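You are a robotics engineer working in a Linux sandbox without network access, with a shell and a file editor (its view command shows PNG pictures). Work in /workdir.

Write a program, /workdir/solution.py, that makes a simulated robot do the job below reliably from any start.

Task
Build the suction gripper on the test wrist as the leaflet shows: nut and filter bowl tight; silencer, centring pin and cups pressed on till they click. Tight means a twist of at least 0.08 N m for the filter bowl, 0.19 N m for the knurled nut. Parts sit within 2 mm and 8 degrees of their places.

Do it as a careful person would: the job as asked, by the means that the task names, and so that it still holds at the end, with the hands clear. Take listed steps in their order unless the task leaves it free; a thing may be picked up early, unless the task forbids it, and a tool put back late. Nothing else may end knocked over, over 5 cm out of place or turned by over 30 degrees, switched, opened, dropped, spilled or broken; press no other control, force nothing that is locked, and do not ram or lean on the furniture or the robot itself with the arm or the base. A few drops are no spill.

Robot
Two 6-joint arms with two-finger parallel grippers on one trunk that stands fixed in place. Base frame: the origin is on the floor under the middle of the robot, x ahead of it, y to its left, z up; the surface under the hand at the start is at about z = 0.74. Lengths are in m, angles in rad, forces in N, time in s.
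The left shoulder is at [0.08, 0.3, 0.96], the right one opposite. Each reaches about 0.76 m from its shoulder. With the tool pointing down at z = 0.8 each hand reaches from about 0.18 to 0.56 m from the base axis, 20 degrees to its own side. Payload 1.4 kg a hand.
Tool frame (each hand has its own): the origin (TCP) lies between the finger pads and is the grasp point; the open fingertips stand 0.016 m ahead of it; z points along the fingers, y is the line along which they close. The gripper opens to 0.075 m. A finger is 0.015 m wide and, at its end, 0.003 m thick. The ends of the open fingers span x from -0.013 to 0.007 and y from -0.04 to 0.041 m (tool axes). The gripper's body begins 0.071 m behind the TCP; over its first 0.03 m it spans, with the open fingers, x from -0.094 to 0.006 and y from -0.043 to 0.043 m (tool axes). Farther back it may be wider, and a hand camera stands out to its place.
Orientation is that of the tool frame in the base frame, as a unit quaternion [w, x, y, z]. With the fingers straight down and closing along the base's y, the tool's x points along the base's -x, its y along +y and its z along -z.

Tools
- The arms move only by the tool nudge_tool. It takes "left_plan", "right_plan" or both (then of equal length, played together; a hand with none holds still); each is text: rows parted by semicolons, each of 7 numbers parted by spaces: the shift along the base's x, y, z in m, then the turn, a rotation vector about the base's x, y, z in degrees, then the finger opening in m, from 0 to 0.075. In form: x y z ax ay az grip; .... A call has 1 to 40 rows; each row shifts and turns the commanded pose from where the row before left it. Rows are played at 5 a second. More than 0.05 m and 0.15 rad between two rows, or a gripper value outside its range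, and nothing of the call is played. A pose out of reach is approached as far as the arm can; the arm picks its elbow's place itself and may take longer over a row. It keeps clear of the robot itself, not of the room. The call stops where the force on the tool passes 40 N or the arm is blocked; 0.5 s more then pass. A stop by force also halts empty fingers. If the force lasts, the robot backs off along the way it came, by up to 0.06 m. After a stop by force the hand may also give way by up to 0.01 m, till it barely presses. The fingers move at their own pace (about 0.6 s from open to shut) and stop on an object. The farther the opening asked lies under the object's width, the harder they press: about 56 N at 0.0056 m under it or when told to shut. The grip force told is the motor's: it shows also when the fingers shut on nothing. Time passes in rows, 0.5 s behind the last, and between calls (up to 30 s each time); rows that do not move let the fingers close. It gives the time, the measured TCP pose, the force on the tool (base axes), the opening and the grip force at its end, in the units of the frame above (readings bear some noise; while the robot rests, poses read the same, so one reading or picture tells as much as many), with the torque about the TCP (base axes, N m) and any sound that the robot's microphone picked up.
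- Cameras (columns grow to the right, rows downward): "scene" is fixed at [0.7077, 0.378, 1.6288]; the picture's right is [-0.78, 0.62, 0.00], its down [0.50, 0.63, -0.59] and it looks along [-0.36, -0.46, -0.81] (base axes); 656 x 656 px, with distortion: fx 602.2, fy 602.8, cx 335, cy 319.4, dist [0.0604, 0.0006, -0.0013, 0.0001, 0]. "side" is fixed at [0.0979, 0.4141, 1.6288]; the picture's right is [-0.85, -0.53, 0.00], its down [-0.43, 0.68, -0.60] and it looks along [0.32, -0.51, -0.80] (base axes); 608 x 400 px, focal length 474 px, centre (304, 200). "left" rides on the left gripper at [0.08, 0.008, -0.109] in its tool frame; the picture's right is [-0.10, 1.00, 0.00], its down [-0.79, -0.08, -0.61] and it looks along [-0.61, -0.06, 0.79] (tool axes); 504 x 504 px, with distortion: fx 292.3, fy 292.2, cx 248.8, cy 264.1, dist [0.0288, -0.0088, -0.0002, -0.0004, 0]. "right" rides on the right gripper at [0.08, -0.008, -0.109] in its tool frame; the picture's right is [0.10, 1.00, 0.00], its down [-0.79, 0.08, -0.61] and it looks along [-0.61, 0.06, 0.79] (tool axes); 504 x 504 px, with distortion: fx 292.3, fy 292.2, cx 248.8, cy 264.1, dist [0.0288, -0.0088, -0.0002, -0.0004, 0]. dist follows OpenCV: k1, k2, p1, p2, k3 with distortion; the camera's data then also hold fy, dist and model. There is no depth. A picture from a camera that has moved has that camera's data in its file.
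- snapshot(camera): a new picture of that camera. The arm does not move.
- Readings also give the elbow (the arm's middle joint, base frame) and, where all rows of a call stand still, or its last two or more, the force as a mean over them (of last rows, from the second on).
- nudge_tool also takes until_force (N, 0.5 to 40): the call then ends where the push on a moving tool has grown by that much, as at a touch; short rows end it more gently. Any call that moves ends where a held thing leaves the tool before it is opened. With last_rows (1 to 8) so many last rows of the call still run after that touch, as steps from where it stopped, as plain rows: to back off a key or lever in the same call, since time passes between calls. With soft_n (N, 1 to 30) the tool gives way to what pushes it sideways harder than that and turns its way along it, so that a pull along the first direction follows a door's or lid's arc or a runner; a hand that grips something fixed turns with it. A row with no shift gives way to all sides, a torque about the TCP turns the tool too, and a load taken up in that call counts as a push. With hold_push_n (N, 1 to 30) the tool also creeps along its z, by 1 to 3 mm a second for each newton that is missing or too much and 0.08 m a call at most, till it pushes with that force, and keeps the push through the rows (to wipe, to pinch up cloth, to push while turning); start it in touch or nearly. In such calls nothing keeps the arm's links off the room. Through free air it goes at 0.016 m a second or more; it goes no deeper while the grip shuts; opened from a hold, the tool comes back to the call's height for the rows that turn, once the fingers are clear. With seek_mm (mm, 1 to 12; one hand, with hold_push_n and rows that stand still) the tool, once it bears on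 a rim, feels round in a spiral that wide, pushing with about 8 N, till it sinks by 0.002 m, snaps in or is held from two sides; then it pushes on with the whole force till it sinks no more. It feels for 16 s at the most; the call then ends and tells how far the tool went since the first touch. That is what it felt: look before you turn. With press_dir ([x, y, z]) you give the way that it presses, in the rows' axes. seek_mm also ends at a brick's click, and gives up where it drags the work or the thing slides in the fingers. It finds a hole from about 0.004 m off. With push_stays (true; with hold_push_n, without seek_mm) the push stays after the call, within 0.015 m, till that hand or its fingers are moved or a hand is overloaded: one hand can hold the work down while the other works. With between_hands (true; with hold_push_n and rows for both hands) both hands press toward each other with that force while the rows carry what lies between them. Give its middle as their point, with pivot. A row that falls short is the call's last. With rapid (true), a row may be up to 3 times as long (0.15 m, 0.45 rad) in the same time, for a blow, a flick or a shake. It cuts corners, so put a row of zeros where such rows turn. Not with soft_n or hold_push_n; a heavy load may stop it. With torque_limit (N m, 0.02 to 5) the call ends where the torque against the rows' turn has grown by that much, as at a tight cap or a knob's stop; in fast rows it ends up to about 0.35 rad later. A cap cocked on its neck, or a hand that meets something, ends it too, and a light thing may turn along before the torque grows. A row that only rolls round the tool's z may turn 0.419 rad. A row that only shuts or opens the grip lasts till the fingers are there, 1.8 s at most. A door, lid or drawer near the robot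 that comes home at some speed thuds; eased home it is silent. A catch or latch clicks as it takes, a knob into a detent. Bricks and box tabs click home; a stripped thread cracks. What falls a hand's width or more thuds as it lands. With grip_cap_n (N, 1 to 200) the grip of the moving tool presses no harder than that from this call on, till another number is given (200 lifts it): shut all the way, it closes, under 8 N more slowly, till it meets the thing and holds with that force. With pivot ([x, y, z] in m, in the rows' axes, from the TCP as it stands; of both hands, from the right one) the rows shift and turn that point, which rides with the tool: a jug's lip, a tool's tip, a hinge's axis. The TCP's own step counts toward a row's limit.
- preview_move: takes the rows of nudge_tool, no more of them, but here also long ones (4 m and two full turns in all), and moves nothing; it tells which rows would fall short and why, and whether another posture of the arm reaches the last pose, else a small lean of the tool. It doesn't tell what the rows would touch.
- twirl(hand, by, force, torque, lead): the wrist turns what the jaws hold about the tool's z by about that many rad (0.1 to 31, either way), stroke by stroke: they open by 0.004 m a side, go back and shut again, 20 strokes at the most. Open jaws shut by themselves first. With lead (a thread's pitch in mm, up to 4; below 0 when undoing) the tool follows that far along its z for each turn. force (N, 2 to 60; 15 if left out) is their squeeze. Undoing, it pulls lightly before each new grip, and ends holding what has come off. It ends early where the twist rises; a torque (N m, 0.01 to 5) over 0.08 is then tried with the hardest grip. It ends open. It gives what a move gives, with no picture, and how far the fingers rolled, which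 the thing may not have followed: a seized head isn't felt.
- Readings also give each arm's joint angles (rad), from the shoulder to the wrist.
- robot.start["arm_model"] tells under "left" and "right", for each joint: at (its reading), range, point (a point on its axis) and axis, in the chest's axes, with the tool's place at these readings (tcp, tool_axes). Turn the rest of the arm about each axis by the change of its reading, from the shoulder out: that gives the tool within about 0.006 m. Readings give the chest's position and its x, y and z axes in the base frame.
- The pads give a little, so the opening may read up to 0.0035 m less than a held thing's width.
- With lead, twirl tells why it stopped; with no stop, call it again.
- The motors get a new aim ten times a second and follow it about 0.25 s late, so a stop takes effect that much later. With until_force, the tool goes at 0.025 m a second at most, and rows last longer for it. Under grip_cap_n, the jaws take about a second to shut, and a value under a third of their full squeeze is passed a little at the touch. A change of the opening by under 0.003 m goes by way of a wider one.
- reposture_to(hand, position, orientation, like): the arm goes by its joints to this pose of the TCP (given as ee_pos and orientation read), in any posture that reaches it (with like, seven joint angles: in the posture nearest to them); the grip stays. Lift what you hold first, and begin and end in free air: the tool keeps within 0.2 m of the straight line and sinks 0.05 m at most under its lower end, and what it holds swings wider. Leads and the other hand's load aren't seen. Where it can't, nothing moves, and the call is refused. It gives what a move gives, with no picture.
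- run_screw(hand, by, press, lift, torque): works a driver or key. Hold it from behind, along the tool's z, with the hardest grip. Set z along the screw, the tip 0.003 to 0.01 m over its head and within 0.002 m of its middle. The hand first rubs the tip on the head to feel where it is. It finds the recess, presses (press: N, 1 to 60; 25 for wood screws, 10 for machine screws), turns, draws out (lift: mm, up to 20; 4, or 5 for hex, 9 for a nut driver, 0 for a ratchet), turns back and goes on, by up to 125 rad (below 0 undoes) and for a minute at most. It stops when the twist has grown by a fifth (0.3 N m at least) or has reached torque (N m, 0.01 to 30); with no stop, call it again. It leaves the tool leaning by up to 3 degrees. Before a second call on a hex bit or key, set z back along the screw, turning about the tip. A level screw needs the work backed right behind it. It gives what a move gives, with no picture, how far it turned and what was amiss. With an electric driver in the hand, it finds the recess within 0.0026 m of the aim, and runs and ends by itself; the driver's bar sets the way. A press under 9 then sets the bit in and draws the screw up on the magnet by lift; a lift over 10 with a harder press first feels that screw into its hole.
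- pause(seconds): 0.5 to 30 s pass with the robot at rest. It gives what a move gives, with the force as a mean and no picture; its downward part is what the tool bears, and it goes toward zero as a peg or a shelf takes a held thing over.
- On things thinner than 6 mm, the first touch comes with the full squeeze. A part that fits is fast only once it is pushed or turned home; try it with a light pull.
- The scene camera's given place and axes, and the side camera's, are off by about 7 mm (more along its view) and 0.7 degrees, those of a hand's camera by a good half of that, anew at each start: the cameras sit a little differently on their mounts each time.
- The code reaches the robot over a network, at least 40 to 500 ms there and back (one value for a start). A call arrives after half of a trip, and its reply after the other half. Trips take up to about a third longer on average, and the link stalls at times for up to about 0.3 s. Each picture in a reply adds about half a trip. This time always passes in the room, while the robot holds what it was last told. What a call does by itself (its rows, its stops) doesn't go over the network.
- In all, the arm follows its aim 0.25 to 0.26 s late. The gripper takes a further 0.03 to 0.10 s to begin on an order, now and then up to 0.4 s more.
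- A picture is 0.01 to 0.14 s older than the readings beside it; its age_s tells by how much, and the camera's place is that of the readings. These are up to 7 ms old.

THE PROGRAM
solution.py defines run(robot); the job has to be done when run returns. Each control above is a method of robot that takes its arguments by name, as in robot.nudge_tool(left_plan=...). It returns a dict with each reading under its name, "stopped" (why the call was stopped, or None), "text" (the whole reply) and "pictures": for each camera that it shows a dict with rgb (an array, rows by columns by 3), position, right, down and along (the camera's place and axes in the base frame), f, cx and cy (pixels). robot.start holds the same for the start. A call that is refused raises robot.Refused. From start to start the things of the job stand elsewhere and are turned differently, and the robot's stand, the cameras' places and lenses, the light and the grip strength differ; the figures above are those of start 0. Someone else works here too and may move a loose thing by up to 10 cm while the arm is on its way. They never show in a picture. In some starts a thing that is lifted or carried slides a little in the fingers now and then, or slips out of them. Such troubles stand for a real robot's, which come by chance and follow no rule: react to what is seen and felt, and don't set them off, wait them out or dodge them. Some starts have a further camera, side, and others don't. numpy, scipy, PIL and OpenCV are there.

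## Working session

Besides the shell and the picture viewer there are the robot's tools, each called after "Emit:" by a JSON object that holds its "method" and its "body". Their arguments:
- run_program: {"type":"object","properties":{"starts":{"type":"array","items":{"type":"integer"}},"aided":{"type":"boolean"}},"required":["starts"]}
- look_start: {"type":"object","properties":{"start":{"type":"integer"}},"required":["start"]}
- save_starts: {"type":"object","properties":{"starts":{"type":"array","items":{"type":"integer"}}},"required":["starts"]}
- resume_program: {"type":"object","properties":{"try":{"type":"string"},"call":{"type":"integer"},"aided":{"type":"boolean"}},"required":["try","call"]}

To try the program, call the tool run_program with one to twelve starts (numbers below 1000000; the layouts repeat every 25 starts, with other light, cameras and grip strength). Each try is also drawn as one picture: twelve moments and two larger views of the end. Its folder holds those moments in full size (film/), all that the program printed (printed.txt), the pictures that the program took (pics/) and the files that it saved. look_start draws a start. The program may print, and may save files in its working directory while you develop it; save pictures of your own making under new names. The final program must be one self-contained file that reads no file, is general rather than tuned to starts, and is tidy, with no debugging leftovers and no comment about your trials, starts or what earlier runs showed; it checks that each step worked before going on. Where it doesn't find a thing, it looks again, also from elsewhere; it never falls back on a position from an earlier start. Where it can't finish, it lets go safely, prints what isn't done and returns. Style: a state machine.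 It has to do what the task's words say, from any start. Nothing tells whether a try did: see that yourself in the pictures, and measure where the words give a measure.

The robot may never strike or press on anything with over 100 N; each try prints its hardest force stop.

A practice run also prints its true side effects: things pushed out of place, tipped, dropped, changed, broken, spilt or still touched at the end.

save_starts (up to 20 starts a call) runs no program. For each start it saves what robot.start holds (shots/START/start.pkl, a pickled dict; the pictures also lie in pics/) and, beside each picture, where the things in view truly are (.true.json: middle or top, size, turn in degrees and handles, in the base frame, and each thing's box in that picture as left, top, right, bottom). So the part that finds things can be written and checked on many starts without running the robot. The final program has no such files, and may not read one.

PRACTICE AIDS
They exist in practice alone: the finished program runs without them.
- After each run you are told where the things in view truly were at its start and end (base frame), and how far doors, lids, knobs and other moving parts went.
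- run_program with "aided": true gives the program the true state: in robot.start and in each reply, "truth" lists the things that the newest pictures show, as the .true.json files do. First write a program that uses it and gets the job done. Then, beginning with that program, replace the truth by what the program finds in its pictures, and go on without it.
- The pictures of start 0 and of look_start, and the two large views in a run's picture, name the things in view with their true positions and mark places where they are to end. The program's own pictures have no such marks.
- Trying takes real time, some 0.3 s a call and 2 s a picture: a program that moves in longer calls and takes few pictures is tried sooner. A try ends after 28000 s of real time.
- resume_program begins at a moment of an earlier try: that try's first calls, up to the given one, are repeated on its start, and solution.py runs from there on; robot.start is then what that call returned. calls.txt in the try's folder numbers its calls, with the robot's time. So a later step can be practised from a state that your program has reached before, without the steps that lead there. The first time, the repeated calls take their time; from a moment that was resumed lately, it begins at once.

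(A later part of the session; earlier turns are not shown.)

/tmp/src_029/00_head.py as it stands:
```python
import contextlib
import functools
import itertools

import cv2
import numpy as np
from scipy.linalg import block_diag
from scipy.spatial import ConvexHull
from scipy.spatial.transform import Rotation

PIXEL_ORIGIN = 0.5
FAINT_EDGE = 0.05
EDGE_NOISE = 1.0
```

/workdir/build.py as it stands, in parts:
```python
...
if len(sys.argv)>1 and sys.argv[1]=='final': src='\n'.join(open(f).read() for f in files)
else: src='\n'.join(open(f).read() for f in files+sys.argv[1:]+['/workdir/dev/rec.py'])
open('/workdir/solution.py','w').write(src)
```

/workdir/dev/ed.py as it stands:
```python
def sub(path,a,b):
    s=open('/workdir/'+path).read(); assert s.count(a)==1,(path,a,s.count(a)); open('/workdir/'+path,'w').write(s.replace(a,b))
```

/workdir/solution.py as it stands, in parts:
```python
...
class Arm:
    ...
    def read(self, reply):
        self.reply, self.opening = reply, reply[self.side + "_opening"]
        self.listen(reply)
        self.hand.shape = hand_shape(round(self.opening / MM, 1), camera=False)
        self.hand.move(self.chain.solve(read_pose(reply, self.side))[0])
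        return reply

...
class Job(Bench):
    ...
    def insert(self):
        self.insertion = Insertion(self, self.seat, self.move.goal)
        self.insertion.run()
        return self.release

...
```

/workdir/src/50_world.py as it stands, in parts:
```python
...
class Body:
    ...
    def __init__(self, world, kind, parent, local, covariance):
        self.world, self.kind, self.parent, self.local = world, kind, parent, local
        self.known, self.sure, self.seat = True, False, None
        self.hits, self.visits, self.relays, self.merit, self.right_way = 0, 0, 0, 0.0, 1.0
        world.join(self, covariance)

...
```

```bash
cd /workdir && cat src/60_arm.py src/75_seats.py src/80_cell.py
```

```text
# ---------------------------------------------------------------- driving an arm

WIDE_OPEN, CLEAR = 0.075, 0.03
STIFFNESS = np.array([80.0, 80.0, 80.0, 10.0, 10.0, 10.0])
JOINT_JUMP = 0.004
SHOULDER = np.eye(6)[1]
BLOCKED_LAG = np.array([18, 22, 22, 30, 30, 30]) * 0.001


def read_pose(reply, side):
    w, x, y, z = reply[side + "_orientation"]
    return frame(reply[side + "_ee_pos"], Rotation.from_quat([x, y, z, w]).as_matrix())


def base_step(pose, other):
    """Shift and turn from one pose to the other, in base axes."""
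    return np.r_[other[:3, 3] - pose[:3, 3], rotation_vector(other[:3, :3] @ pose[:3, :3].T)]


def eased(rows):
    even = np.arange(1, rows + 1) / rows
    return (1 - np.cos(np.pi * even)) * 0.35 + 0.3 * even


class Stopped(Trouble):
    """The robot ended a move early."""


class Friction:
    """For each joint, the middle and half the width of the band within which its aim doesn't move it, and how far
    its small steps scatter."""

    def __init__(self):
        self.band = np.c_[[0, -3, -3, 0, 0, 0], [7, 23, 14, 18, 13, 13]] * 0.001
        self.covariance = np.tile(np.diag([0.005, 0.004]) ** 2, (6, 1, 1))
        self.scatter = np.full(6, 0.4 * JOINT_JUMP)

    def overshot(self, by):
        self.scatter = np.maximum(0.8 * self.scatter, np.maximum(0.4 * by, 0.4 * JOINT_JUMP))

    def lead(self, signs):
        return self.band[:, 0] + signs * self.band[:, 1]

    def drift(self, amount):
        self.covariance += amount * np.diag([0.003, 0.0015]) ** 2

    def learn(self, lags, signs):
        """Takes in the lags of the joints that have just come to rest in free air."""
        for joint in np.flatnonzero(signs):
            rates, covariance = np.array([1, signs[joint]]), self.covariance[joint]
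            gain = covariance @ rates / (rates @ covariance @ rates + 0.002 ** 2)
            self.band[joint] += gain * np.clip(lags[joint] - rates @ self.band[joint], -0.015, 0.015)
            covariance -= np.outer(gain, rates @ covariance)
        self.band[:, 1] = np.maximum(self.band[:, 1], 0.002)


class Arm:
    """Plays joint paths. The aim runs ahead of each moving joint by what its friction takes."""

    def __init__(self, robot, world, side):
        self.robot, self.side, self.chain = robot, side, Chain(robot.start, side)
        tool = read_pose(robot.start, side)
        self.aim = self.chain.solve(tool)[0]
        self.hand = Hand(world, self.chain, self.aim)
        self.mount = inverse(tool) @ Picture(robot.start["pictures"][side]).pose
        self.camera = Body(world, None, self.hand, self.mount, spread((2, 2.2, 4.5), 0.25))
        self.semblance, self.friction = Semblance(world), Friction()
        self.grip, self.load, self.span, self.touching, self.clicked = WIDE_OPEN, None, 0.0, False, False
        self.read(robot.start)
        self.reset_aim()

    @property
    def joints(self):
        return self.hand.joints

    @property
    def lag(self):
        return self.aim - self.joints - self.sag(self.joints)

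    @property
    def blocked(self):
        """Whether more than friction holds a joint back."""
        return (np.abs(self.lag - self.friction.lead(0)) - self.friction.band[:, 1] > BLOCKED_LAG).any()

    def sag(self, joints):
        """How far the aim must lie off the joints to bear the load."""
        return self.chain.rates(joints)[2] / STIFFNESS * self.load.kind.weight if self.load else 0.0

    def read(self, reply):
        self.reply, self.opening = reply, reply[self.side + "_opening"]
        self.listen(reply)
        self.hand.shape = hand_shape(round(self.opening / MM, 1), camera=False)
        self.hand.move(self.chain.solve(read_pose(reply, self.side))[0])
        return reply

    def listen(self, reply):
        heard = [line for line in reply.get("text", "").splitlines() if line.startswith("heard")]
        self.clicked |= any("snap" in line or "click" in line for line in heard)
        return reply

    def reset_aim(self):
        """Makes the place where the arm rests its aim again; after a stop, the aim isn't known."""
        reply = self.read(self.robot.pause(seconds=0.5))
        self.aim = self.joints
        with contextlib.suppress(self.robot.Refused):
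            self.read(self.robot.reposture_to(hand=self.side, position=reply[self.side + "_ee_pos"],
                                              orientation=reply[self.side + "_orientation"],
                                              like=reply[self.side + "_joint angles"]))

    def picture(self):
        picture = Picture(self.listen(self.robot.snapshot(camera=self.side))["pictures"][self.side])
        self.hand.move(self.chain.solve(picture.pose @ inverse(self.mount))[0])
        return picture

    def play(self, aims, grips=None, touching=False, **options):
        """Sends the aims as rows, in as many calls as it takes."""
        rows, last = [], self.aim
        for aim, grip in zip(aims, np.broadcast_to(self.grip if grips is None else grips, len(aims))):
            step = base_step(self.chain.pose(last), self.chain.pose(aim))
            parts = int(max(np.linalg.norm(step[:3]) / 0.048, np.linalg.norm(step[3:]) / 0.145)
                        / (3 if options.get("rapid") else 1)) + 1
            rows += [np.r_[step[:3] / parts, step[3:] / parts / DEG, grip]] * parts
            last, self.grip = aim, grip
        self.aim = last
        for first in range(0, len(rows), 40):
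            plan = "; ".join(" ".join(f"{value:.7f}" for value in row) for row in rows[first:first + 40])
            reply = self.read(self.robot.nudge_tool(**{self.side + "_plan": plan}, **options))
            if reply["stopped"] or "out of reach" in reply["text"]:
                self.reset_aim()
                self.hand.strain(3)
                self.touching = True
                raise Stopped(reply["stopped"] or f"the {self.side} arm fell short")
        if touching or self.touching:
            self.hand.strain(3 if touching else 1)
        self.touching = touching
        return self.reply

    def leading(self, path):
        """The aims that make the joints follow a path of readings, and the way in which each last moves."""
        aims, last, signs = [], self.joints, np.zeros(6)
        rest = np.clip(self.lag, self.friction.lead(-1), self.friction.lead(1))
        for joints in path:
            signs = np.where(np.abs(joints - last) < 2e-5, signs, np.sign(joints - last))
            aims.append(joints + self.sag(joints) + np.where(signs, self.friction.lead(signs), rest))
            last = joints
        return np.array(aims), signs

    def follow(self, path, force=0.0, touching=False, **options):
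        """Moves along a path. A downward force on the load grows evenly on the way."""
        start, (aims, signs) = self.joints, self.leading(path)
        if force:
            rates = self.chain.rates(self.joints, self.load.pose[:3, 3] if self.load else None)
            aims = aims - np.outer(np.linspace(0, force, len(aims) + 1)[1:], rates[2] / STIFFNESS)
        self.play(list(aims) + [aims[-1]], touching=touching or force > 0, **options)
        self.friction.drift(min(np.abs(self.joints - start).sum(), 1) + 0.05)
        if not self.touching:
            ran = signs * (self.joints - np.vstack([start, path])[-7:][0]) > JOINT_JUMP
            self.friction.learn(self.lag, signs * ran)

    def legs(self, stations, speed=1.0):
        """Rows of joints that pass the stations, slowing at each."""
        path, last = [], self.joints
        for station in stations:
            poses = self.chain.pose(np.linspace(last, station, 5))
            steps = np.array([base_step(a, b) for a, b in zip(poses, poses[1:])])
            length = max(np.linalg.norm(steps[:, :3], axis=1).sum() / 0.032,
                         np.linalg.norm(steps[:, 3:], axis=1).sum() / 0.1, np.abs(station - last).max() / 0.13)
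            path += list(last + eased(int(length / speed) + 2)[:, None] * (station - last))
            last = station
        return path

    def line(self, pose, pace=0.012):
        """Rows of joints that take the tool straight to the pose."""
        start = self.hand.pose
        step = base_step(start, pose)
        shares = eased(int(max(np.linalg.norm(step[:3]) / pace, np.linalg.norm(step[3:]) / (5 * pace))) + 2)
        poses = np.array([frame(start[:3, 3] + s * step[:3], rotation(s * step[3:]) @ start[:3, :3]) for s in shares])
        joints, room = self.hand.solve(poses)
        if room[-1] < 0.01:
            raise Trouble("a place is out of reach")
        return list(joints + shares[:, None] * (self.hand.joints_for(pose) - joints[-1]))

    def clear_of(self, pose):
        """The pose a little higher or, where that is out of reach, a little back along the fingers."""
        raised = shifted(pose, UP * CLEAR)
        return raised if self.hand.solve(raised)[1] > JOINT_ROOM else pose @ frame(-UP * CLEAR)

    def inch(self, step, rows=3, **options):
        """Moves some joints by a small step and leaves the others alone."""
        signs = np.sign(step)
        edge = self.joints + self.sag(self.joints) + self.friction.lead(signs)
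        edge = np.where(signs * (edge - self.aim) > 0, edge, self.aim)
        self.play([edge + step * min(k / rows, 1) for k in range(rows + 2)], **options)

    def miss(self, pose, point):
        """Shift of a point of the tool and turn that are still needed to reach the pose, in base axes."""
        return np.r_[apply(pose, point) - apply(self.hand.pose, point), base_step(self.hand.pose, pose)[3:]]

    def trim(self, pose, point, allowed, tries=4):
        """Brings a point of the tool to its place within the allowed errors, with as few joints as will do it."""
        for _ in range(tries):
            miss = self.miss(pose, point) / allowed
            if np.linalg.norm(miss) < 1 or self.blocked:
                break
            rates = self.chain.rates(self.joints, apply(self.hand.pose, point)) / allowed[:, None]
            choices = []
            for used in list(itertools.product((0, 1), repeat=6))[1:]:
                step = np.linalg.lstsq(rates * used, miss, rcond=1e-6)[0] * used
                scatter = np.where(np.abs(step) < JOINT_JUMP, 1.5, 1) * self.friction.scatter * used
                choices.append((((miss - rates @ step) ** 2).sum() + ((rates * scatter) ** 2).sum(), step))
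            step = min(choices, key=lambda choice: choice[0])[1]
            goal = self.joints + step - (self.hand.bend(self.joints + 2 * step) - self.hand.bent) * (step != 0)
            self.inch(goal - self.joints)
            self.friction.overshot((self.joints - goal) * np.sign(step))

    def relax(self, opening=None):
        """Takes all strain out of the arm, then moves the fingers."""
        aim = self.joints + self.friction.lead(0)
        self.play([self.aim + share * (aim - self.aim) for share in (0.5, 1, 1)])
        if opening is not None:
            self.set_grip(opening)

    def set_grip(self, opening, **options):
        self.play([self.aim], opening, touching=self.touching, **options)
# ---------------------------------------------------------------- the leaflet

STUD_TOP = 145
APPROACH = 0.016


class Seat:
    """A part's place in the gripper, on the part of a base seat or on the test wrist.

    Heights are in mm over the foot of the test wrist: the final one, the gates, where the part's underside meets a pin
    or a hole's rim on the way down, and the one at which it is let go to drop or to be screwed the rest of the way.
    """

    def __init__(self, kind, height, gates, base=None, at=(0, 0), loose=None, lead=0.0, torque=0.0, clicks=False):
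        self.kind, self.base, self.lead, self.torque, self.clicks = kind, base, lead * MM, torque, clicks
        self.height, self.loose, self.gates = height * MM, (loose or height) * MM, np.array(gates) * MM
        self.local = frame(np.r_[np.array(at) * MM, self.height - (base.height if base else 0)])
        self.nominal = base.nominal @ self.local if base else self.local
        self.rest, self.rise = self.loose if torque else self.height, self.gates[0] - self.loose + APPROACH
        self.part, self.done = None, False


def leaflet():
    """The seats in the order in which they are filled."""
    coupling = Seat(COUPLING, 55, [STUD_TOP, 62.7], loose=56.5)
    ejector = Seat(EJECTOR, 67, [STUD_TOP, 74], coupling)
    element = Seat(ELEMENT, 94.5, [110.8], ejector, FILTER_PLACE)
    cartridge = Seat(CARTRIDGE, 75.3, [89], ejector, NOZZLE_PLACE)
    bowl = Seat(BOWL, 89, [114.5], ejector, FILTER_PLACE, loose=94, lead=1.5, torque=0.08)
    silencer = Seat(SILENCER, 89, [105], cartridge, clicks=True)
    manifold = Seat(MANIFOLD, 89, [STUD_TOP, 96], ejector)
    stems = [Seat(STEM, 91, [101], manifold, place) for place in STEM_PLACES]
    keeper = Seat(KEEPER, 104.4, [STUD_TOP, 126], manifold)
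    nut = Seat(NUT, 112, [STUD_TOP], loose=120, lead=1.25, torque=0.19)
    cups = [Seat(CUP, 127, [135.5], stem, clicks=True) for stem in stems]
    pin = Seat(PIN, 137, [STUD_TOP], clicks=True)
    return [coupling, ejector, element, cartridge, bowl, silencer, manifold, *stems, keeper, nut, pin, *cups]
# ---------------------------------------------------------------- seeing

GONE, SEEN, FOUND, PLAIN = 0.22, 0.36, 0.41, 0.46
NEAR = 0.37
ROUGH = [RACK, BOARD]
RACK_PLACE = (0.214, 0.02, 0)


class Cell:
    """The robot at its bench, and what its hand cameras tell of the things on it."""

    def __init__(self, robot):
        self.robot, self.world = robot, World()
        self.arms = [Arm(robot, self.world, side) for side in ("left", "right")]
        self.wrist, self.toppled, self.hints = None, set(), []
        for arm in self.arms:
            self.see_fingers(arm, Picture(robot.start["pictures"][arm.side]))

    def bodies(self, kind):
        return [body for body in self.world.things() if body.kind is kind]

    def loose(self, kind=None):
        """The parts that stand or lie on the table, the surest first."""
        return sorted((body for body in self.world.things() if body.parent is self.world.table
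                       and body.kind in ([kind] if kind else PARTS)), key=lambda body: -body.merit - body.sure)

    def missing(self):
        return [kind for kind in PARTS if sum(body.sure for body in self.bodies(kind)) < kind.count]

    def unsure(self):
        """The loose parts that are worth another look."""
        return [part for part in self.loose() if part.visits < 2 and (not part.sure or part.right_way < 0.8)]

    def forget(self, body):
        body.known = False
        if body.sure:
            self.toppled.add(body.kind)
            self.hints.append(np.r_[body.pose[:2, 3], TABLE])

    def screens(self, arm, without=None):
        view = inverse(arm.camera.pose)
        return [(body.shape, view @ body.pose) for body in self.world.things() + [other.hand for other in self.arms]
                if body is not without]

    def see_fingers(self, arm, picture):
        fit = find(picture, [(arm.hand.shape, np.eye(4))], *self.world.expect(arm.hand, arm.camera),
                   self.screens(arm, arm.hand))
        if fit.support > 0.58:
            self.world.learn(arm.hand, arm.camera, fit)

    def see(self, arm, picture, body, slip=None):
        """Fits a known body in the picture: True if it is there, False if not, None if the picture can't tell.

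        slip is the covariance of a step that it may or may not have made.
        """
        seen = arm.semblance if body is arm.load else body
        guess, covariance = self.world.expect(seen, arm.camera)
        if picture.shows(apply(guess, body.shape.corners)).mean() < 0.1:
            return None
        model, screens = [(body.shape, np.eye(4))], self.screens(arm, body)
        fit = find(picture, model, guess, covariance, screens)
        if slip is not None:
            other = find(picture, model, guess, covariance + slip, screens, most=3)
            if other.support > max(fit.support + 0.06, SEEN) and other.count > 0.7 * fit.count:
                body.doubt(slip)
                fit = other
        body.fit = fit
        if fit.count < 30:
            return None
        if fit.support < SEEN or fit.weakest < GONE or fit.surprise > 30:
            return False
        self.world.learn(seen, arm.camera, fit, trusted=body.kind not in ROUGH)
        return True

    def review(self, arm, picture, body):
        """Sees a landmark, and keeps count of whether a loose part is still where it was."""
        there = self.see(arm, picture, body)
        if there is None or body not in self.loose():
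            return
        if there:
            body.sure, body.hits, body.merit = True, min(body.hits + 1, 3), 0.7 * body.merit + 0.3 * body.fit.support
            if body.kind in self.toppled & PLAIN_TUBES.keys() and body.fit.support > PLAIN:
                self.tell_ends(picture, body)
        elif np.linalg.norm(body.fit.pose[:3, 3]) < NEAR and body.fit.count > 70:
            body.hits -= 4 if body.fit.support < GONE else 1
            if body.hits < 0:
                self.forget(body)

    def tell_ends(self, picture, tube):
        """Adds up what pictures say about which end of a tube is which."""
        evidence = tube.right_way + right_way_round(picture, tube.kind, tube.fit.pose)
        if evidence < 0:
            self.place(tube.kind, tube.local @ tube.kind.flip, 1, tube)
        tube.right_way = min(abs(evidence), 2)

    def look(self, arm, part=None, slip=None, also=(), search=False):
        """Takes a picture and fits the landmarks in it, then the part. Tells of the part as see does."""
        self.picture = picture = arm.picture()
        marks = [body for body in self.world.things() if body is not part and (
            search if body.kind in ROUGH
            else body.parent is self.world.table or body.seat and body.kind.period or body in also)]
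        marks.sort(key=lambda body: (body.kind is not WRIST and not body.sure, body.kind in ROUGH, -body.shape.size))
        for body in marks:
            self.review(arm, picture, body)
        there = part and self.see(arm, picture, part, slip)
        if search:
            self.discover_fixtures(arm)
        if search and self.wrist:
            self.discover(arm)
        return there

    def on_bench(self, x, y):
        """Whether a loose part may be there: beside the test wrist, and not under the leaflet."""
        free = (np.abs(x - self.wrist.local[0, 3] + 0.02) < 0.3) & (np.abs(y - self.wrist.local[1, 3] - 0.025) < 0.405)
        for board in self.bodies(BOARD):
            across, back, _ = apply(inverse(board.local), np.stack([x.ravel(), y.ravel(), 0 * x.ravel()], 1)).T
            free &= ((np.abs(across) > 0.216) | (back < -0.005)).reshape(x.shape)
        return free

    def search(self, arm, region, distance):
        view, rates = self.world.relation(self.world.table, arm.camera)
        return Search(self.picture, view, rates @ self.world.covariance @ rates.T, self.screens(arm), region, distance)

    def discover_fixtures(self, arm):
        """Searches the last picture for the test wrist, with the rack bolted down beside it, and the leaflet behind."""
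        if not self.wrist:
            self.wrist = self.discover_fixture(arm, WRIST, lambda x, y: (x > 0.25) & (x < 0.7), 0.55)
            if not self.wrist:
                return
            Body(self.world, RACK, self.wrist, frame(RACK_PLACE), spread((6, 6, 0.2), (0.1, 0.1, 1)))
        ahead, left = self.wrist.local[:2, 3] + (0.2, 0)
        if not self.bodies(BOARD):
            self.discover_fixture(arm, BOARD, lambda x, y: (np.abs(x - ahead) < 0.12) & (np.abs(y - left) < 0.2), 0.8)

    def discover_fixture(self, arm, kind, region, distance):
        search = self.search(arm, region, distance)
        for pose in search.propose(templates_of(kind)[0]):
            body = self.place(kind, pose, 30)
            fit = find(self.picture, [(body.shape, np.eye(4))], *self.world.expect(body, arm.camera), search.screens, 4)
            body.known = fit.weakest > FOUND and fit.count > 0.5 * len(kind.shape.edges)
            if body.known:
                self.world.learn(body, arm.camera, fit, trusted=False)
                return body

    def discover(self, arm):
        """Searches the last picture for what is missing, large things first, and for what looks like it."""
        missing = self.missing()
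        if not missing:
            return
        search = self.search(arm, self.on_bench, NEAR)
        small = [kind for kind in PARTS if not kind.period and (kind in missing or kind.colour in ("white", "steel"))]
        for kinds in ([kind for kind in missing if kind.period], small):
            finds = [Find(search, template, pose) for kind in kinds
                     for template in templates_of(kind)[:None if kind in self.toppled and kind in missing else 1]
                     for pose in search.propose(template)]
            for found in sorted(finds, key=lambda found: -found.merit - 0.02 * stands(found.pose)):
                if found.merit > FOUND and (found.cover & search.free).sum() > 0.4 * found.cover.sum():
                    body = self.place(found.kind, found.pose, 30)
                    fit = Fit(self.picture, [(body.shape, np.eye(4))], *self.world.expect(body, arm.camera),
                              search.screens, found.fitted, (1.3, 0.9))
                    self.world.learn(body, arm.camera, fit, trusted=False)
                    body.merit, search.free = found.merit, search.free & ~found.cover

    def place(self, kind, pose, doubt, body=None):
        """A body at a pose on the table, within doubt (mm). Beside a fixture it may rest on that."""
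        if not body:
            spares = [node for node in self.world.nodes if isinstance(node, Body) and not node.known]
            body = spares[0] if spares else Body(self.world, kind, None, pose, np.zeros((6, 6)))
            body.sure, body.hits, body.visits, body.relays = False, 0, 0, 0
        corners = apply(self.world.table.pose @ pose, kind.shape.corners)
        beside = kind not in FIXTURES and any(other.shape.distance(apply(inverse(other.pose), corners)).min() < 0.004
                                              for other in self.bodies(WRIST) + self.bodies(RACK))
        lying = abs(pose[2, 2]) < 0.95
        tilt = 12 if lying and beside else 1 if lying else 0.15
        pose = kind.settled(pose) if lying and not beside else pose
        errors = spread((doubt, doubt, 3 if beside else 0.2), (tilt, tilt, 1.5 + doubt / 4))
        body.kind, body.seat, body.right_way = kind, None, float(kind not in self.toppled & PLAIN_TUBES.keys())
        body.put(self.world.table, pose, about(kind.shape.middle * UP, in_own_axes(pose, errors)))
        return body
```

```bash
cd /workdir && cat src/85_skills.py src/87_screw.py
```

```text
# ---------------------------------------------------------------- handling

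SEATED = spread((0.25, 0.25, 0.3), (0.2, 0.2, 0.7))
SEAT_SLACK, SQUARE_SLACK, NUT_DRAG = 2 * MM, 0.9 * DEG, 0.6 * DEG
GRASP_ERRORS = np.r_[1.8 * MM, 1.8 * MM, 1.3 * MM, 2.5 * DEG, 2.5 * DEG, 2.5 * DEG]
GATE_ERRORS = np.r_[0.55 * MM, 0.55 * MM, 2 * MM, 1.5 * DEG, 1.5 * DEG, 1.5 * DEG]
PECKS = np.array([(0, 0), (0, 0), (1, 0), (-1, 0), (0, 1), (0, -1), (1.8, 0), (-1.8, 0), (0.9, 1.5), (-0.9, -1.5)]) * MM
OVER_GATE, THROUGH_GATE = 3 * MM, 3.8 * MM


class Lost(Trouble):
    """The part isn't where it was thought to be."""


def nudge_of(part):
    """The covariance of a small step that a part on the table may have made."""
    return about(part.shape.middle * UP, in_own_axes(part.pose, spread((5, 5, 0.01), (0.01, 0.01, 8))))


def slide_of(part, size):
    """The covariance of a slide between the pads, which is mostly up or down."""
    upward, into_part = np.r_[part.pose[2, :3], 0, 0, 0] * 2 * size * MM, adjoint(inverse(part.local))
    step = about(PAD, spread(np.array([0.6, 0.4, 0.6]) * size, np.array([1, 3, 1]) * size))
    return into_part @ step @ into_part.T + np.outer(upward, upward) + spread(0.2, (0.3, 0.3, 1.5))


class Bench(Cell):
    """The things that the hands can do. One arm works at a time, and the other is parked."""

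    def __init__(self, robot):
        super().__init__(robot)
        self.arm, self.unseen, self.snags = self.arms[1], STUD_TOP * MM, []

    def obstacles(self, *without, further=()):
        return Obstacles(self.world, self.wrist, without, self.unseen, further, self.snags)

    def carrier_of(self, seat):
        return seat.base.part if seat.base else self.wrist

    def place_of(self, seat):
        carrier = self.carrier_of(seat)
        return carrier.pose @ seat.local if carrier else self.wrist.pose @ seat.nominal

    def unsettle(self, turn=0.7):
        """The plates on the stud may have turned within their play."""
        for body in self.world.things():
            if body.seat and body.kind.period:
                body.doubt(spread((0.1, 0.1, 0), (0, 0, turn)))

    def travel(self, arm, pose, opening=None):
        if arm.hand.solve(pose)[1] < 0.02:
            raise Trouble("a place is out of reach")
        self.travel_to(arm, arm.hand.joints_for(pose), opening)

    def travel_to(self, arm, joints, opening=None):
        shortfall, stations = find_way(arm, self.obstacles(), joints, max(arm.opening, opening or 0))
        if shortfall > 0.012:
            raise Trouble("there is no clear way")
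        if stations:
            arm.follow(arm.legs(stations), grips=opening)

    def park(self, arm):
        joints = np.array([0.35 if arm.side == "right" else -0.35, -0.1, 1.95, 0.9, np.pi / 2, 0])
        if np.abs(arm.joints - joints).max() > 0.1:
            self.switch_to(arm)
            self.travel_to(arm, joints)

    def switch_to(self, arm):
        """A stop of one arm shifts the other's aim too, so that is set anew."""
        if arm is not self.arm:
            self.arm = arm
            arm.reset_aim()

    def use(self, arm):
        for other in self.arms:
            if other is not arm:
                self.park(other)
        self.switch_to(arm)

    def go_to_view(self, point, distance, turn=0.0, arms=None):
        """Brings a hand camera to bear on the point. Tells whether any can."""
        arms = arms or sorted(self.arms, key=lambda arm: arm is not self.arm)
        for further in (0, 0.04, 0.08):
            arm, pose = best_view(arms, self.obstacles(), point, distance + further, turn)
            if arm:
                self.use(arm)
                self.travel(arm, pose, 0.0)
                return True
        return False

    def sight(self, part, search=False):
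        """Looks at a part that should be at rest where it was last seen."""
        if self.look(self.arm, part, nudge_of(part), search=search) is False:
            raise Lost(f"the {part.kind.name} isn't where it was")

    def take(self, part, grasp):
        arm = self.arm
        arm.follow(arm.line(shifted(part.pose @ grasp, UP * 0.014)))
        self.sight(part)
        arm.follow(arm.line(part.pose @ grasp, 0.004))
        arm.trim(part.pose @ grasp, PAD, GRASP_ERRORS, 3)
        self.look(arm, part, nudge_of(part))
        arm.trim(part.pose @ grasp, PAD, 1.5 * GRASP_ERRORS, 2)
        if np.abs(arm.miss(part.pose @ grasp, PAD) / GRASP_ERRORS).max() > 2.5:
            raise Trouble(f"the hand doesn't get down to the {part.kind.name}")
        self.grip(part, grasp)
        self.lift()

    def grip(self, part, grasp):
        """Shuts the fingers, which centres the part between them and squares it to their pads."""
        arm = self.arm
        arm.relax(0.0)
        arm.span = span(part.kind, grasp)
        if not -5 * MM < arm.opening - arm.span < 3 * MM:
            raise Lost(f"the fingers missed the {part.kind.name}")
        part.hand_over(arm.hand, np.zeros((6, 6)))
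        part.doubt(in_own_axes(part.local, spread((0.3, 2, 0.3), (1.5, 0.5, 1.5))))
        across, own = part.local[1, :3], self.world.own(part)
        middle, squared = (UP * arm.span / 2, 0.0) if endwise(grasp) else (UP * part.kind.heights[0], 1.0)
        rates = [np.r_[across, np.cross(middle, across)] @ own, np.r_[0, 0, 0, squared * np.cross(UP, across)] @ own]
        self.world.measure(np.array(rates), -np.array([apply(part.local, middle)[1], squared * across[2]]),
                           np.diag([0.4 * MM, 0.6 * DEG]) ** 2)
        arm.semblance.follow(part, arm.camera)
        arm.load, arm.clicked = part, False

    def holds(self):
        return self.arm.load and self.arm.opening > self.arm.span - 5 * MM

    def check_load(self, also=()):
        """Looks how the load lies in the fingers now. Tells of it as see does."""
        arm, part = self.arm, self.arm.load
        if not self.holds():
            raise Lost(f"the {part.kind.name} has left the fingers")
        part.doubt(spread(0.3, 0.6) if arm.touching else spread(0.1, 0.15))
        there = self.look(arm, part, slide_of(part, 1), also)
        return self.see(arm, self.picture, part, slide_of(part, 3)) if there is False else there

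    def let_go(self, parent):
        arm, part = self.arm, self.arm.load
        arm.relax()
        part.hand_over(parent, spread(1, 2))
        arm.set_grip(min(WIDE_OPEN, arm.span + 2 * RELEASE_GAP))
        arm.load = None
        self.lift()

    def lift(self):
        """Takes the hand up, and a load off the stud; by the shoulder alone where the arm can't reach that."""
        arm, length = self.arm, CLEAR
        if arm.load:
            x, y, z = arm.load.pose[:3, 3] - self.wrist.pose[:3, 3]
            length = max(length, (STUD_TOP * MM + APPROACH - z) * (np.hypot(x, y) < 0.008))
        pose = shifted(arm.hand.pose, UP * length) if length > CLEAR else arm.clear_of(arm.hand.pose)
        if arm.hand.solve(pose)[1] < 0.02:
            arm.inch(SHOULDER * -2 * length, 6)
        else:
            arm.follow(arm.line(pose, 0.007))

    def set_down(self, goal):
        arm, part, table = self.arm, self.arm.load, self.world.table
        rest = inverse(table.pose) @ goal
        self.travel(arm, shifted(goal, UP * 0.025) @ inverse(part.local))
        for height, pace in ((0.006, 0.006), (-0.004, 0.002)):
            self.check_load()
            tool = shifted(table.pose @ rest, UP * height) @ inverse(part.local)
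            arm.follow(arm.line(tool, pace), touching=height < 0)
        self.check_load()
        self.let_go(table)
        part.visits, part.relays = 0, part.relays + 1
        self.sight(self.place(part.kind, part.kind.settled(part.local), 2, part))


class Insertion:
    """Takes a held part down into its seat."""

    def __init__(self, bench, seat, goal):
        self.bench, self.arm, self.seat, self.part = bench, bench.arm, seat, bench.arm.load
        self.yaw = yaw_of(inverse(bench.place_of(seat)) @ goal)
        self.pressed = False
        if seat.kind.period:
            self.yaw -= wrap(self.yaw, seat.kind.period)

    @property
    def origin(self):
        """The seat's frame, taken down to the foot of the test wrist."""
        place = self.bench.place_of(self.seat)
        return frame(place[:3, 3] - UP * self.seat.height, yaw=yaw_of(place) + self.yaw)

    @property
    def offset(self):
        return base_step(self.origin, self.part.pose)

    @property
    def point(self):
        return self.part.local[:3, 3]

    @property
    def seated(self):
        x, y, z = self.offset[:3]
        return max(np.hypot(x, y), z - self.seat.rest) < SEAT_SLACK and (self.pressed or not self.seat.clicks)

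    def assume(self, height, covariance):
        """Takes the part to be over its seat, at that height."""
        local = self.seat.local @ frame(UP * (height - self.seat.height), yaw=self.yaw)
        self.part.put(self.bench.carrier_of(self.seat), local, covariance)

    def locate(self):
        """Looks for the part once it is let go: in its seat, or caught on the way there. Tells whether it was seen."""
        bench, seat = self.bench, self.seat
        self.assume(seat.rest, SEATED + spread((0, 0, 0.7), 0))
        if bench.look(bench.arm, self.part, spread(2, 3)) and (self.pressed or self.part.fit.support > PLAIN):
            return True
        for gate in seat.gates[seat.gates < STUD_TOP * MM]:
            self.assume(gate, spread(1.5, (2, 2, 8)))
            if bench.see(bench.arm, bench.picture, self.part) and self.part.fit.support > PLAIN:
                return True
        return False

    def tool(self, height, shift=(0, 0), yaw=0.0):
        return shifted(self.origin @ frame(UP * height, yaw=yaw), np.r_[shift, 0]) @ inverse(self.part.local)

    def look(self):
        if self.arm.touching:
            self.bench.unsettle()
        return self.bench.check_load([self.seat.base.part] if self.seat.base else [])

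    def past(self, gate):
        """Looks whether the part is through the gate; if not, it is wiggled first."""
        self.look()
        if self.offset[2] > gate - THROUGH_GATE:
            self.wiggle(5)
            self.look()
        if self.offset[2] > gate - THROUGH_GATE:
            self.arm.relax()
        return self.offset[2] < gate - THROUGH_GATE or self.seat.clicks and self.arm.clicked

    def run(self):
        self.bench.travel(self.arm, self.tool(self.seat.gates[0] + APPROACH))
        self.arm.clicked = False
        if self.look() is False:
            raise Trouble(f"the {self.part.kind.name} has shifted in the fingers")
        self.enter(self.seat.gates[0])
        for gate in self.seat.gates[1:]:
            self.pass_gate(gate)
        self.lower()
        self.press_home()
        self.pressed = True
        if self.seat.kind in (MANIFOLD, KEEPER):
            self.square_up()

    def enter(self, gate):
        """Lines the part up in free air and lowers it by the shoulder alone, which keeps to a known arc."""
        arm = self.arm
        for peck in PECKS:
            arm.follow(arm.line(self.tool(gate + OVER_GATE + MM), 0.003))
            self.look()
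            arc = arm.chain.rates(arm.joints, self.part.pose[:3, 3])[:3, 1]
            outward = unit(arm.hand.pose[:2, 0] * -1)
            shift = peck @ np.array([outward, outward[::-1] * (-1, 1)]) + arc[:2] / arc[2] * (OVER_GATE + MM)
            arm.trim(self.tool(gate + OVER_GATE, shift), self.point, GATE_ERRORS)
            arm.inch(SHOULDER * (gate - 2 * THROUGH_GATE - self.offset[2]) / arc[2], 5, touching=True)
            if self.past(gate):
                return
            arm.follow(arm.line(self.tool(gate + 0.012), 0.005))
        raise Trouble(f"the {self.part.kind.name} doesn't go on")

    def wiggle(self, force, radius=0.025):
        """Bears down and circles with the wrist."""
        arm = self.arm
        rates = arm.chain.rates(arm.joints, self.part.pose[:3, 3])
        middle = arm.joints + arm.sag(arm.joints) + arm.friction.lead(SHOULDER) - force * rates[2] / STIFFNESS
        angles = np.arange(16) * np.pi / 4
        circle_ = np.zeros((16, 6))
        circle_[:, 3], circle_[:, 4] = radius * np.cos(angles), radius * np.sin(angles)
        arm.play([middle, *(middle + circle_), middle, middle], touching=True)

    def pass_gate(self, gate):
        """Goes on down a pin that already guides the part, to where its turn must match too."""
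        arm, beyond = self.arm, max(gate - 2 * THROUGH_GATE, self.seat.height - MM)
        for yaw in np.array([0, 0, 1.2, -1.2, 2.5, -2.5]) * DEG:
            arm.follow(arm.line(self.tool(gate + OVER_GATE, yaw=yaw), 0.005), touching=True)
            self.look()
            arm.follow(arm.line(self.tool(beyond, yaw=yaw), 0.002), force=2)
            if self.past(gate):
                return
        raise Trouble(f"the {self.part.kind.name} doesn't go down")

    def lower(self):
        """Lowers the part till something carries it."""
        rest, before = self.seat.loose, np.inf
        while rest + 2 * MM < self.offset[2] < before - 4 * MM:
            before = self.offset[2]
            self.arm.follow(self.arm.line(self.tool(max(before - 10 * MM, rest - MM)), 0.003), force=1)
            self.look()

    def press_home(self):
        """Presses ever harder, till the part is down and, if it is to click, has clicked. One that is held a little
        askew settles once it is let go."""
        arm, seat = self.arm, self.seat
        for force in (3, 6, 10, 14, 18, 23, 28)[:None if seat.clicks else 3]:
            arm.follow([arm.hand.joints_for(self.tool(self.offset[2] - 2 * MM))] * 4, force=force)
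            self.look()
            down = self.offset[2] < seat.loose + SEAT_SLACK
            if arm.clicked if seat.clicks else down:
                return
            if not down and force <= 10:
                self.wiggle(force)
        if self.offset[2] > seat.loose + SEAT_SLACK * (1 if seat.clicks else 2):
            raise Trouble(f"the {self.part.kind.name} doesn't go home")

    def square_up(self):
        """Screwing drags the plates round within their play. This turns them back, by what the nut will take more."""
        arm, ejector = self.arm, next(body for body in self.bench.bodies(EJECTOR) if body.seat)
        for _ in range(4):
            askew, centre = yaw_of(inverse(self.bench.wrist.pose) @ ejector.pose) - NUT_DRAG, self.part.pose[:3, 3]
            if abs(askew) < SQUARE_SLACK:
                break
            turn = frame(centre, yaw=-np.clip(askew, -2.5 * DEG, 2.5 * DEG)) @ frame(-centre)
            arm.follow(arm.line(turn @ arm.hand.pose, 0.002), force=1)
            self.bench.unsettle(1.0)
            self.look()
# ---------------------------------------------------------------- screwing

TURN_GAP = 6 * MM
TURN_STEP = 10 * DEG
RUNNING_TWIST, LEAD_TWIST, SPARE_TWIST, WRIST_FRICTION = 0.25, 0.3, 0.14, 0.08


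class Screwing:
    """Turns a part that sits on its thread, stroke by stroke. The hand goes round the part's own axis."""

    def __init__(self, bench, seat):
        self.bench, self.seat, self.part = bench, seat, seat.part
        self.opening = self.part.kind.width + 2 * TURN_GAP
        self.arm, self.grasp, self.sweep, self.entry = self.longest_stroke(bench.arms)

    @property
    def left(self):
        """The thread's length that is still to go."""
        return self.part.local[2, 3] - self.seat.local[2, 3]

    @property
    def angle(self):
        """How far the hand stands clockwise from the start of its stroke."""
        return wrap(-yaw_of(self.arm.hand.pose @ inverse(self.grasp)) - self.sweep / 2) + self.sweep / 2

    @property
    def twist(self):
        """The torque with which the part resists."""
        return self.arm.reply[self.arm.side + "_wrist_torque"][2]

    def tool(self, angle):
        return frame(self.part.pose[:3, 3], yaw=-angle) @ self.grasp

    def longest_stroke(self, arms):
        """The arm and the first grasp with which the hand gets the farthest round the part, that angle, and the one at
        which the hand has the most room to come and go."""
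        kind, obstacles, best = self.part.kind, self.bench.obstacles(self.part), (0,)
        top, yaws = frame(self.part.pose[:3, 3]), np.arange(17, -18, -1) * TURN_STEP
        bottom = shifted(top, -UP * self.left)
        for arm, tilt in itertools.product(arms, np.arange(0, 46, 5) * DEG):
            grasps = np.array([grasp_frame(yaw, tilt, kind.heights[0]) for yaw in yaws])
            free = np.minimum(arm.hand.solve(top @ grasps)[1], arm.hand.solve(bottom @ grasps)[1]) > JOINT_ROOM + 0.03
            if free.sum() - 5 * tilt <= best[0]:
                continue
            free[free] = [cramp(obstacles, kind, bottom, grasp, TURN_GAP) < 1.2 for grasp in grasps[free]]
            room = arm.hand.solve(np.array([arm.clear_of(pose) for pose in top @ grasps]))[1]
            for run in np.split(np.arange(len(yaws)), np.flatnonzero(np.diff(free)) + 1):
                if free[run[0]] and len(run) > max(3, best[0] + 5 * tilt) and room[run].max() > JOINT_ROOM:
                    entry = np.argmax(np.minimum(room[run], 0.2) - 0.01 * np.abs(yaws[run] - yaws[run].mean()))
                    best = (len(run) - 5 * tilt, arm, grasps[run[0]], (len(run) - 1) * TURN_STEP, entry * TURN_STEP)
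        if not best[0]:
            raise Trouble(f"no hand has room to turn the {kind.name}")
        return best[1:]

    def arc(self, angle, pace):
        """Rows of joints that take the hand round to the angle, by about pace a row."""
        hand, start = self.arm.hand, self.angle
        shares = eased(int(abs(angle - start) / pace) + 2)
        poses = np.array([self.tool(start + share * (angle - start)) for share in shares])
        joints = hand.solve(poses)[0]
        first, last = self.arm.joints - hand.solve(self.tool(start))[0], hand.joints_for(poses[-1]) - joints[-1]
        return list(joints + np.outer((1 - shares) ** 3, first) + np.outer(shares, last))

    def run(self):
        arm = self.arm
        self.bench.use(arm)
        self.bench.travel(arm, arm.clear_of(self.tool(self.entry)), self.opening)
        self.bench.look(arm, self.part)
        arm.follow(arm.line(self.tool(self.entry), 0.006))
        strokes = int(1.5 * (self.seat.loose - self.seat.height) / self.seat.lead * 2 * np.pi / self.sweep) + 3
        tight = any(not self.stroke() and self.tighten() for _ in range(strokes))
        arm.follow(self.arc(self.entry, 9 * DEG))
        self.bench.lift()
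        if not tight:
            raise Trouble(f"the {self.part.kind.name} doesn't get tight")

    def stroke(self):
        """Turns the part as far as the hand can; False if it resisted."""
        self.take_hold(0.0)
        self.turn(self.angle + DEG, DEG)
        limit = RUNNING_TWIST * (1 if self.left < 1.5 * MM + self.seat.lead else 2)
        free = self.turn(self.sweep, 7 * DEG, torque_limit=limit) and self.twist < RUNNING_TWIST
        self.release()
        return free

    def tighten(self):
        """Leads the hand on by growing angles, which the soft wrist turns into a twist. The part is tight if it bears
        enough of that three times running, at the end of its thread."""
        self.take_hold(max(self.sweep / 2 - 0.4, 0))
        twists, borne = [], 0.0
        for growth in np.r_[1, 1, np.arange(1, 3.1, 0.2)]:
            self.turn(self.angle + growth * (self.seat.torque + LEAD_TWIST) / STIFFNESS[5], 0.02)
            twists.append(self.twist - WRIST_FRICTION)
            borne = np.mean(twists[-3:])
            if len(twists) >= 3 and not (0.04 < borne < self.seat.torque + SPARE_TWIST and self.angle < self.sweep):
                break
        self.release()
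        return borne > self.seat.torque + SPARE_TWIST / 2 and self.left < SEAT_SLACK

    def take_hold(self, angle):
        arm = self.arm
        arm.follow(self.arc(angle, 9 * DEG))
        self.bench.look(arm, self.part, spread((0.01, 0.01, 1.5), 0.01))
        arm.trim(self.tool(angle), PAD, 1.5 * GRASP_ERRORS, 2)
        arm.relax(0.0)
        if abs(arm.opening - self.part.kind.width) > 4 * MM:
            raise Trouble(f"the fingers missed the {self.part.kind.name}")

    def release(self):
        self.arm.relax(self.opening)
        self.bench.unsettle()

    def turn(self, angle, pace, **options):
        """Turns on to the angle; False if the twist ended that early."""
        start = self.angle
        try:
            self.arm.follow(self.arc(angle, pace), force=1.5, **options)
        except Stopped:
            return False
        finally:
            advance = max(self.angle - start, 0) / (2 * np.pi) * self.seat.lead
            self.part.local = shifted(self.part.local, -UP * min(advance, max(self.left, 0)))
            self.part.doubt(spread((0, 0, 0.25 * advance / MM), 0))
        return True
```

```bash
cd /workdir && cat src/90_job.py
```

```text
# ---------------------------------------------------------------- the state machine

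MOST_ATTEMPTS, MOST_SETBACKS, MOST_VIEWS = 30, 14, 90


class GiveUp(Exception):
    """The job can't be finished."""


def apart(body, other):
    return np.linalg.norm((body.pose - other.pose)[:2, 3])


class Job(Bench):
    """Each state is a method that does one step, checks it and returns the next state."""

    def __init__(self, robot):
        super().__init__(robot)
        self.seats, self.seat, self.part, self.move, self.insertion = leaflet(), None, None, None, None
        self.attempts, self.setbacks, self.views, self.trouble, self.regrasp = 0, 0, 0, None, False
        self.lookouts = [(y, turn) for turn in (0.0, 0.5, -0.5) for y in (-0.2, 0.1, -0.45, 0.35)]
        self.trials, self.tour, self.early = list(itertools.product(self.arms, (0.4, -0.4))), [], []

    def run(self):
        state = self.locate
        while state:
            try:
                state = state()
            except GiveUp as reason:
                print(f"Giving up: {reason}.")
                state = self.abandon
            except Exception as trouble:
                self.trouble, state = trouble, self.recover

    # -- finding things

    def glance(self, point, distance, turn=0.0, arms=None):
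        if self.go_to_view(point, distance, turn, arms):
            self.look(self.arm, search=True)

    def locate(self):
        """Looks from high up for the test wrist and the leaflet."""
        if self.lookouts and not self.bodies(BOARD):
            y, turn = self.lookouts.pop(0)
            self.glance(np.array([0.5, y, TABLE]), 0.4, turn)
            return self.locate
        if not self.wrist:
            raise GiveUp("the test wrist wasn't found")
        self.lookouts, self.unseen = [], 0.05
        self.trials.sort(key=lambda trial: trial[0] is not self.arm)
        return self.calibrate

    def calibrate(self):
        """Shows each arm the test wrist from two sides, which tells how far the arm is off its readings."""
        if not self.trials:
            return self.begin_survey
        arm, turn = self.trials.pop(0)
        self.glance(apply(self.wrist.pose, UP * 0.04), 0.28, turn, [arm])
        return self.calibrate

    def begin_survey(self):
        rows = [(x, y) for k, y in enumerate((0.11, 0.29, -0.07, -0.25)) for x in (0.11, -0.04, -0.19)[::(-1) ** k]]
        points = [np.r_[self.wrist.pose[:2, 3] + row, TABLE] for row in rows]
        if self.hints:
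            points.sort(key=lambda point: np.linalg.norm(point - self.hints[-1]))
        self.tour = [(point, turn) for turn in (0.0, 0.6, -0.6) for point in points]
        self.views, self.unseen = 0, 0.05
        return self.survey

    def survey(self):
        """Looks round until every part has been seen twice, or there is nowhere left to look."""
        unsure, self.views = self.unsure(), self.views + 1
        if self.views > MOST_VIEWS or not (unsure or self.missing() and (self.hints or self.tour)):
            self.hints, self.tour, self.unseen = [], [], 0.0
            self.early = [part for part in self.loose()
                          if part.sure and (not stands(part.pose) or self.walled_in(part))]
            return self.choose
        if unsure:
            part = min(unsure, key=lambda part: apart(part, self.arm.hand))
            part.visits += 1
            turn = 0.4 * (-1) ** part.visits
            if part.right_way < 1 and abs(part.pose[2, 2]) < 0.5:
                axis, ray = part.pose[:2, 2], part.pose[:2, 3] - self.arm.chain.root[:2]
                turn = wrap(np.arctan2(*axis[::-1]) - np.arctan2(*ray[::-1]) + turn / 3, np.pi)
            self.glance(apply(part.pose, part.shape.middle * UP), 0.22, turn)
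        elif self.hints:
            self.glance(self.hints.pop(), 0.27)
        else:
            point, turn = self.tour.pop(0)
            self.toppled.update(self.missing() if turn else ())
            self.glance(point, 0.27, turn)
        return self.survey

    # -- deciding

    def open_seat(self, kind=None):
        """The next seat to be filled, of all or for a kind of part; of like ones, the farthest from the robot."""
        seats = [seat for seat in self.seats if not seat.done and kind in (None, seat.kind)]
        return max((seat for seat in seats if seat.kind is seats[0].kind), default=None,
                   key=lambda seat: round(self.place_of(seat)[0, 3] / 0.02))

    def walled_in(self, part):
        """Whether the growing gripper would keep the hand from the part."""
        if not self.open_seat(part.kind) or apart(part, self.wrist) > 0.25:
            return False
        last = max(k for k, seat in enumerate(self.seats) if seat.kind is part.kind)
        coming = [(seat.kind.shape, self.place_of(seat)) for seat in self.seats[:last] if not seat.part]
        earlier = [other for other in self.loose() if PARTS.index(other.kind) <= PARTS.index(part.kind)]
        now, then = (Carry(self.arms, self.obstacles(*earlier, further=more), part).least() for more in ([], coming))
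        return then > max(now + 1, 1.5 * EASY)

    def neighbours(self, parts):
        return [other for other in self.loose() if other not in parts and self.open_seat(other.kind) and any(
            apart(other, part) < 0.06 + part.shape.radius + other.shape.radius for part in parts)]

    def plan(self, part, may_seat=True):
        seat = self.open_seat(part.kind)
        goals = alike(part.kind, shifted(self.place_of(seat), UP * (seat.loose - seat.height)))
        return Carry(self.arms, self.obstacles(part), part).best(goals, seat.rise, may_seat and seat is self.seat)

    def choose(self):
        """Picks the next move: first what can't wait, then the part that is due, else what stands in its way."""
        self.seat, self.part, self.attempts = self.open_seat(), None, self.attempts + 1
        if not self.seat:
            return self.finish
        if self.attempts > MOST_ATTEMPTS:
            raise GiveUp(f"the {self.seat.kind.name} couldn't be fitted")
        if self.seat.part:
            return self.screw
        if self.unsure() or self.hints and self.missing():
            return self.begin_survey
        due = self.loose(self.seat.kind)
        early = [part for part in self.loose() if part in self.early and self.open_seat(part.kind)]
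        for part in early * (self.attempts < MOST_ATTEMPTS / 2) + due + self.neighbours(due):
            self.part, self.move = part, self.plan(part, stands(part.pose))
            if self.move.arm:
                return self.approach
        raise GiveUp(f"the {self.seat.kind.name} " + ("can't be reached" if due else "wasn't found"))

    # -- moving a part

    def approach(self):
        """Hovers over the part. If it isn't quite as it was thought to be, the move is planned anew."""
        part, move, before = self.part, self.move, self.part.local
        self.use(move.arm)
        self.travel(move.arm, shifted(part.pose @ move.grasp, UP * HOVER), move.opening)
        self.sight(part, search=bool(self.missing()))
        step = step_between(before, part.local)
        changed = np.linalg.norm(step[:3]) > 6 * MM or np.linalg.norm(step[3:6 if part.kind.period else 5]) > 5 * DEG
        return self.choose if changed else self.pick

    def pick(self):
        self.regrasp = not stands(self.part.pose)
        self.take(self.part, self.move.grasp)
        return self.carry

    def carry(self):
        """Plans the way on with the part as it really lies in the fingers."""
        self.regrasp |= self.check_load() is False
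        self.move = self.plan(self.part, not self.regrasp)
        if not self.move.arm:
            raise Trouble(f"there is no place for the {self.part.kind.name}")
        return self.insert if self.move.home else self.relay

    def relay(self):
        self.set_down(self.move.goal)
        self.early = [part for part in self.early if part is not self.part or not stands(part.pose)]
        return self.choose

    def insert(self):
        self.insertion = Insertion(self, self.seat, self.move.goal)
        self.insertion.run()
        return self.release

    def release(self):
        self.let_go(self.wrist)
        return self.check

    def check(self):
        """Makes sure that the part sits in its seat, if need be from other sides. One that doesn't is taken anew."""
        seat, part, insertion, there = self.seat, self.part, self.insertion, False
        for turn in (None, 0.5, -0.5):
            if turn is None or self.go_to_view(self.place_of(seat)[:3, 3], 0.22, turn):
                there = insertion.locate()
                if there and insertion.seated:
                    insertion.assume(max(insertion.offset[2], seat.height) if seat.torque else seat.height, SEATED)
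                    part.seat, seat.part, self.part = seat, part, None
                    return self.screw if seat.torque else self.done
        part.hand_over(self.world.table, spread(0.5, 0.5))
        self.insertion = None
        if not there:
            raise Lost(f"the {part.kind.name} isn't in its seat")
        return self.choose

    def screw(self):
        Screwing(self, self.seat).run()
        return self.done

    def done(self):
        self.seat.done, self.attempts, self.setbacks, self.insertion, self.snags = True, 0, 0, None, []
        return self.choose

    # -- when something goes wrong

    def recover(self):
        """Gets the hand clear. A part that it still holds is tried once more, then taken anew; a lost one is sought."""
        arm, part, self.setbacks = self.arm, self.part, self.setbacks + 1
        if self.setbacks > MOST_SETBACKS:
            raise GiveUp(self.trouble)
        if not isinstance(self.trouble, Lost):
            self.snags.append(arm.hand.pose)
        arm.relax()
        if self.holds() and arm.clicked and self.insertion and self.seat.clicks:
            self.insertion.pressed = True
            return self.release
        if self.holds():
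            self.regrasp, self.insertion = self.regrasp or self.setbacks % 2 == 0, None
            self.lift()
            return self.carry
        if part and self.insertion and np.hypot(*self.insertion.offset[:2]) < 0.01:
            return self.release if arm.load else self.check
        self.insertion = None
        if arm.load or part and isinstance(self.trouble, Lost):
            self.forget(part)
            arm.load = self.part = None
        if arm.opening > 2 * MM and arm.grip == 0:
            arm.set_grip(min(arm.opening + 2 * RELEASE_GAP + 2 * MM, WIDE_OPEN))
        if self.wrist and arm.hand.pose[2, 3] < TABLE + 0.2:
            self.lift()
        unfinished = [(self.lookouts, self.locate), (self.trials, self.calibrate), (self.tour, self.survey)]
        return next((state for left, state in unfinished if left), self.choose)

    def abandon(self):
        """Puts down what is held and clears the hands."""
            if self.holds():
                self.lift()
                move = self.plan(self.arm.load, False)
                if move.arm:
                    self.set_down(move.goal)
            if self.holds():
                pose = self.arm.hand.pose
                drop = apply(self.arm.load.pose, self.arm.load.shape.corners)[:, 2].min() - TABLE
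                with contextlib.suppress(Stopped):
                    self.arm.follow(self.arm.line(shifted(pose, -UP * drop), 0.005), touching=True, until_force=12)
                self.let_go(self.world.table)
        return self.finish

    def finish(self):
        for arm in sorted(self.arms, key=lambda arm: arm is not self.arm):
                self.park(arm)
        undone = [seat.kind.name + " (not tight)" * bool(seat.part) for seat in self.seats if not seat.done]
        print("Not done: " + ", ".join(undone) if undone else "The suction gripper is built.")


def run(robot):
    Job(robot).run()
```

```bash
cd /workdir && export OMP_NUM_THREADS=1 OPENBLAS_NUM_THREADS=1 && python - <<'E'
import sys
sys.path.insert(0,'/workdir/dev')
from ed import sub
sub('src/00_head.py','import contextlib\n','''"""Builds the suction gripper on the test wrist, in the leaflet's order.

Models of the parts are fitted to the hand cameras' pictures. One filter takes in all fits, and so learns where the
things are and how far each arm lies off its readings. The state machine at the end of the file does the job.
"""
import contextlib
''')
sub('src/50_world.py','self.known, self.sure, self.seat = True, False, None','self.known, self.sure, self.seat, self.fit = True, False, None, None')
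sub('src/80_cell.py','self.wrist, self.toppled, self.hints = None, set(), []','self.wrist, self.picture, self.toppled, self.hints = None, None, set(), []')
E
cat build.py; awk 'length>120' src/*.py; python build.py final && python -m pyflakes solution.py 2>&1 | head; python - <<'E'
import ast,re
src=open('/workdir/solution.py').read()
t=ast.parse(src)
names=set()
for n in ast.walk(t):
    if isinstance(n,(ast.FunctionDef,ast.ClassDef)): names.add(n.name)
for n in t.body:
    if isinstance(n,ast.Assign):
        for x in ast.walk(n.targets[0]):
            if isinstance(x,ast.Name): names.add(x.id)
print([n for n in names if len(re.findall(r'\b'+n+r'\b',src))<2])
print(len(src.splitlines()))
E
grep -n "print(\|open(\|truth\|start [0-9]" solution.py
```

```text
import glob,sys
files=sorted(glob.glob('/workdir/src/[0-9]*.py'))
if len(sys.argv)>1 and sys.argv[1]=='final': src='\n'.join(open(f).read() for f in files)
else: src='\n'.join(open(f).read() for f in files+sys.argv[1:]+['/workdir/dev/rec.py'])
open('/workdir/solution.py','w').write(src)
python3.13: No module named pyflakes
[]
2529
2300:                print(f"Giving up: {reason}.")
2525:        print("Not done: " + ", ".join(undone) if undone else "The suction gripper is built.")
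```

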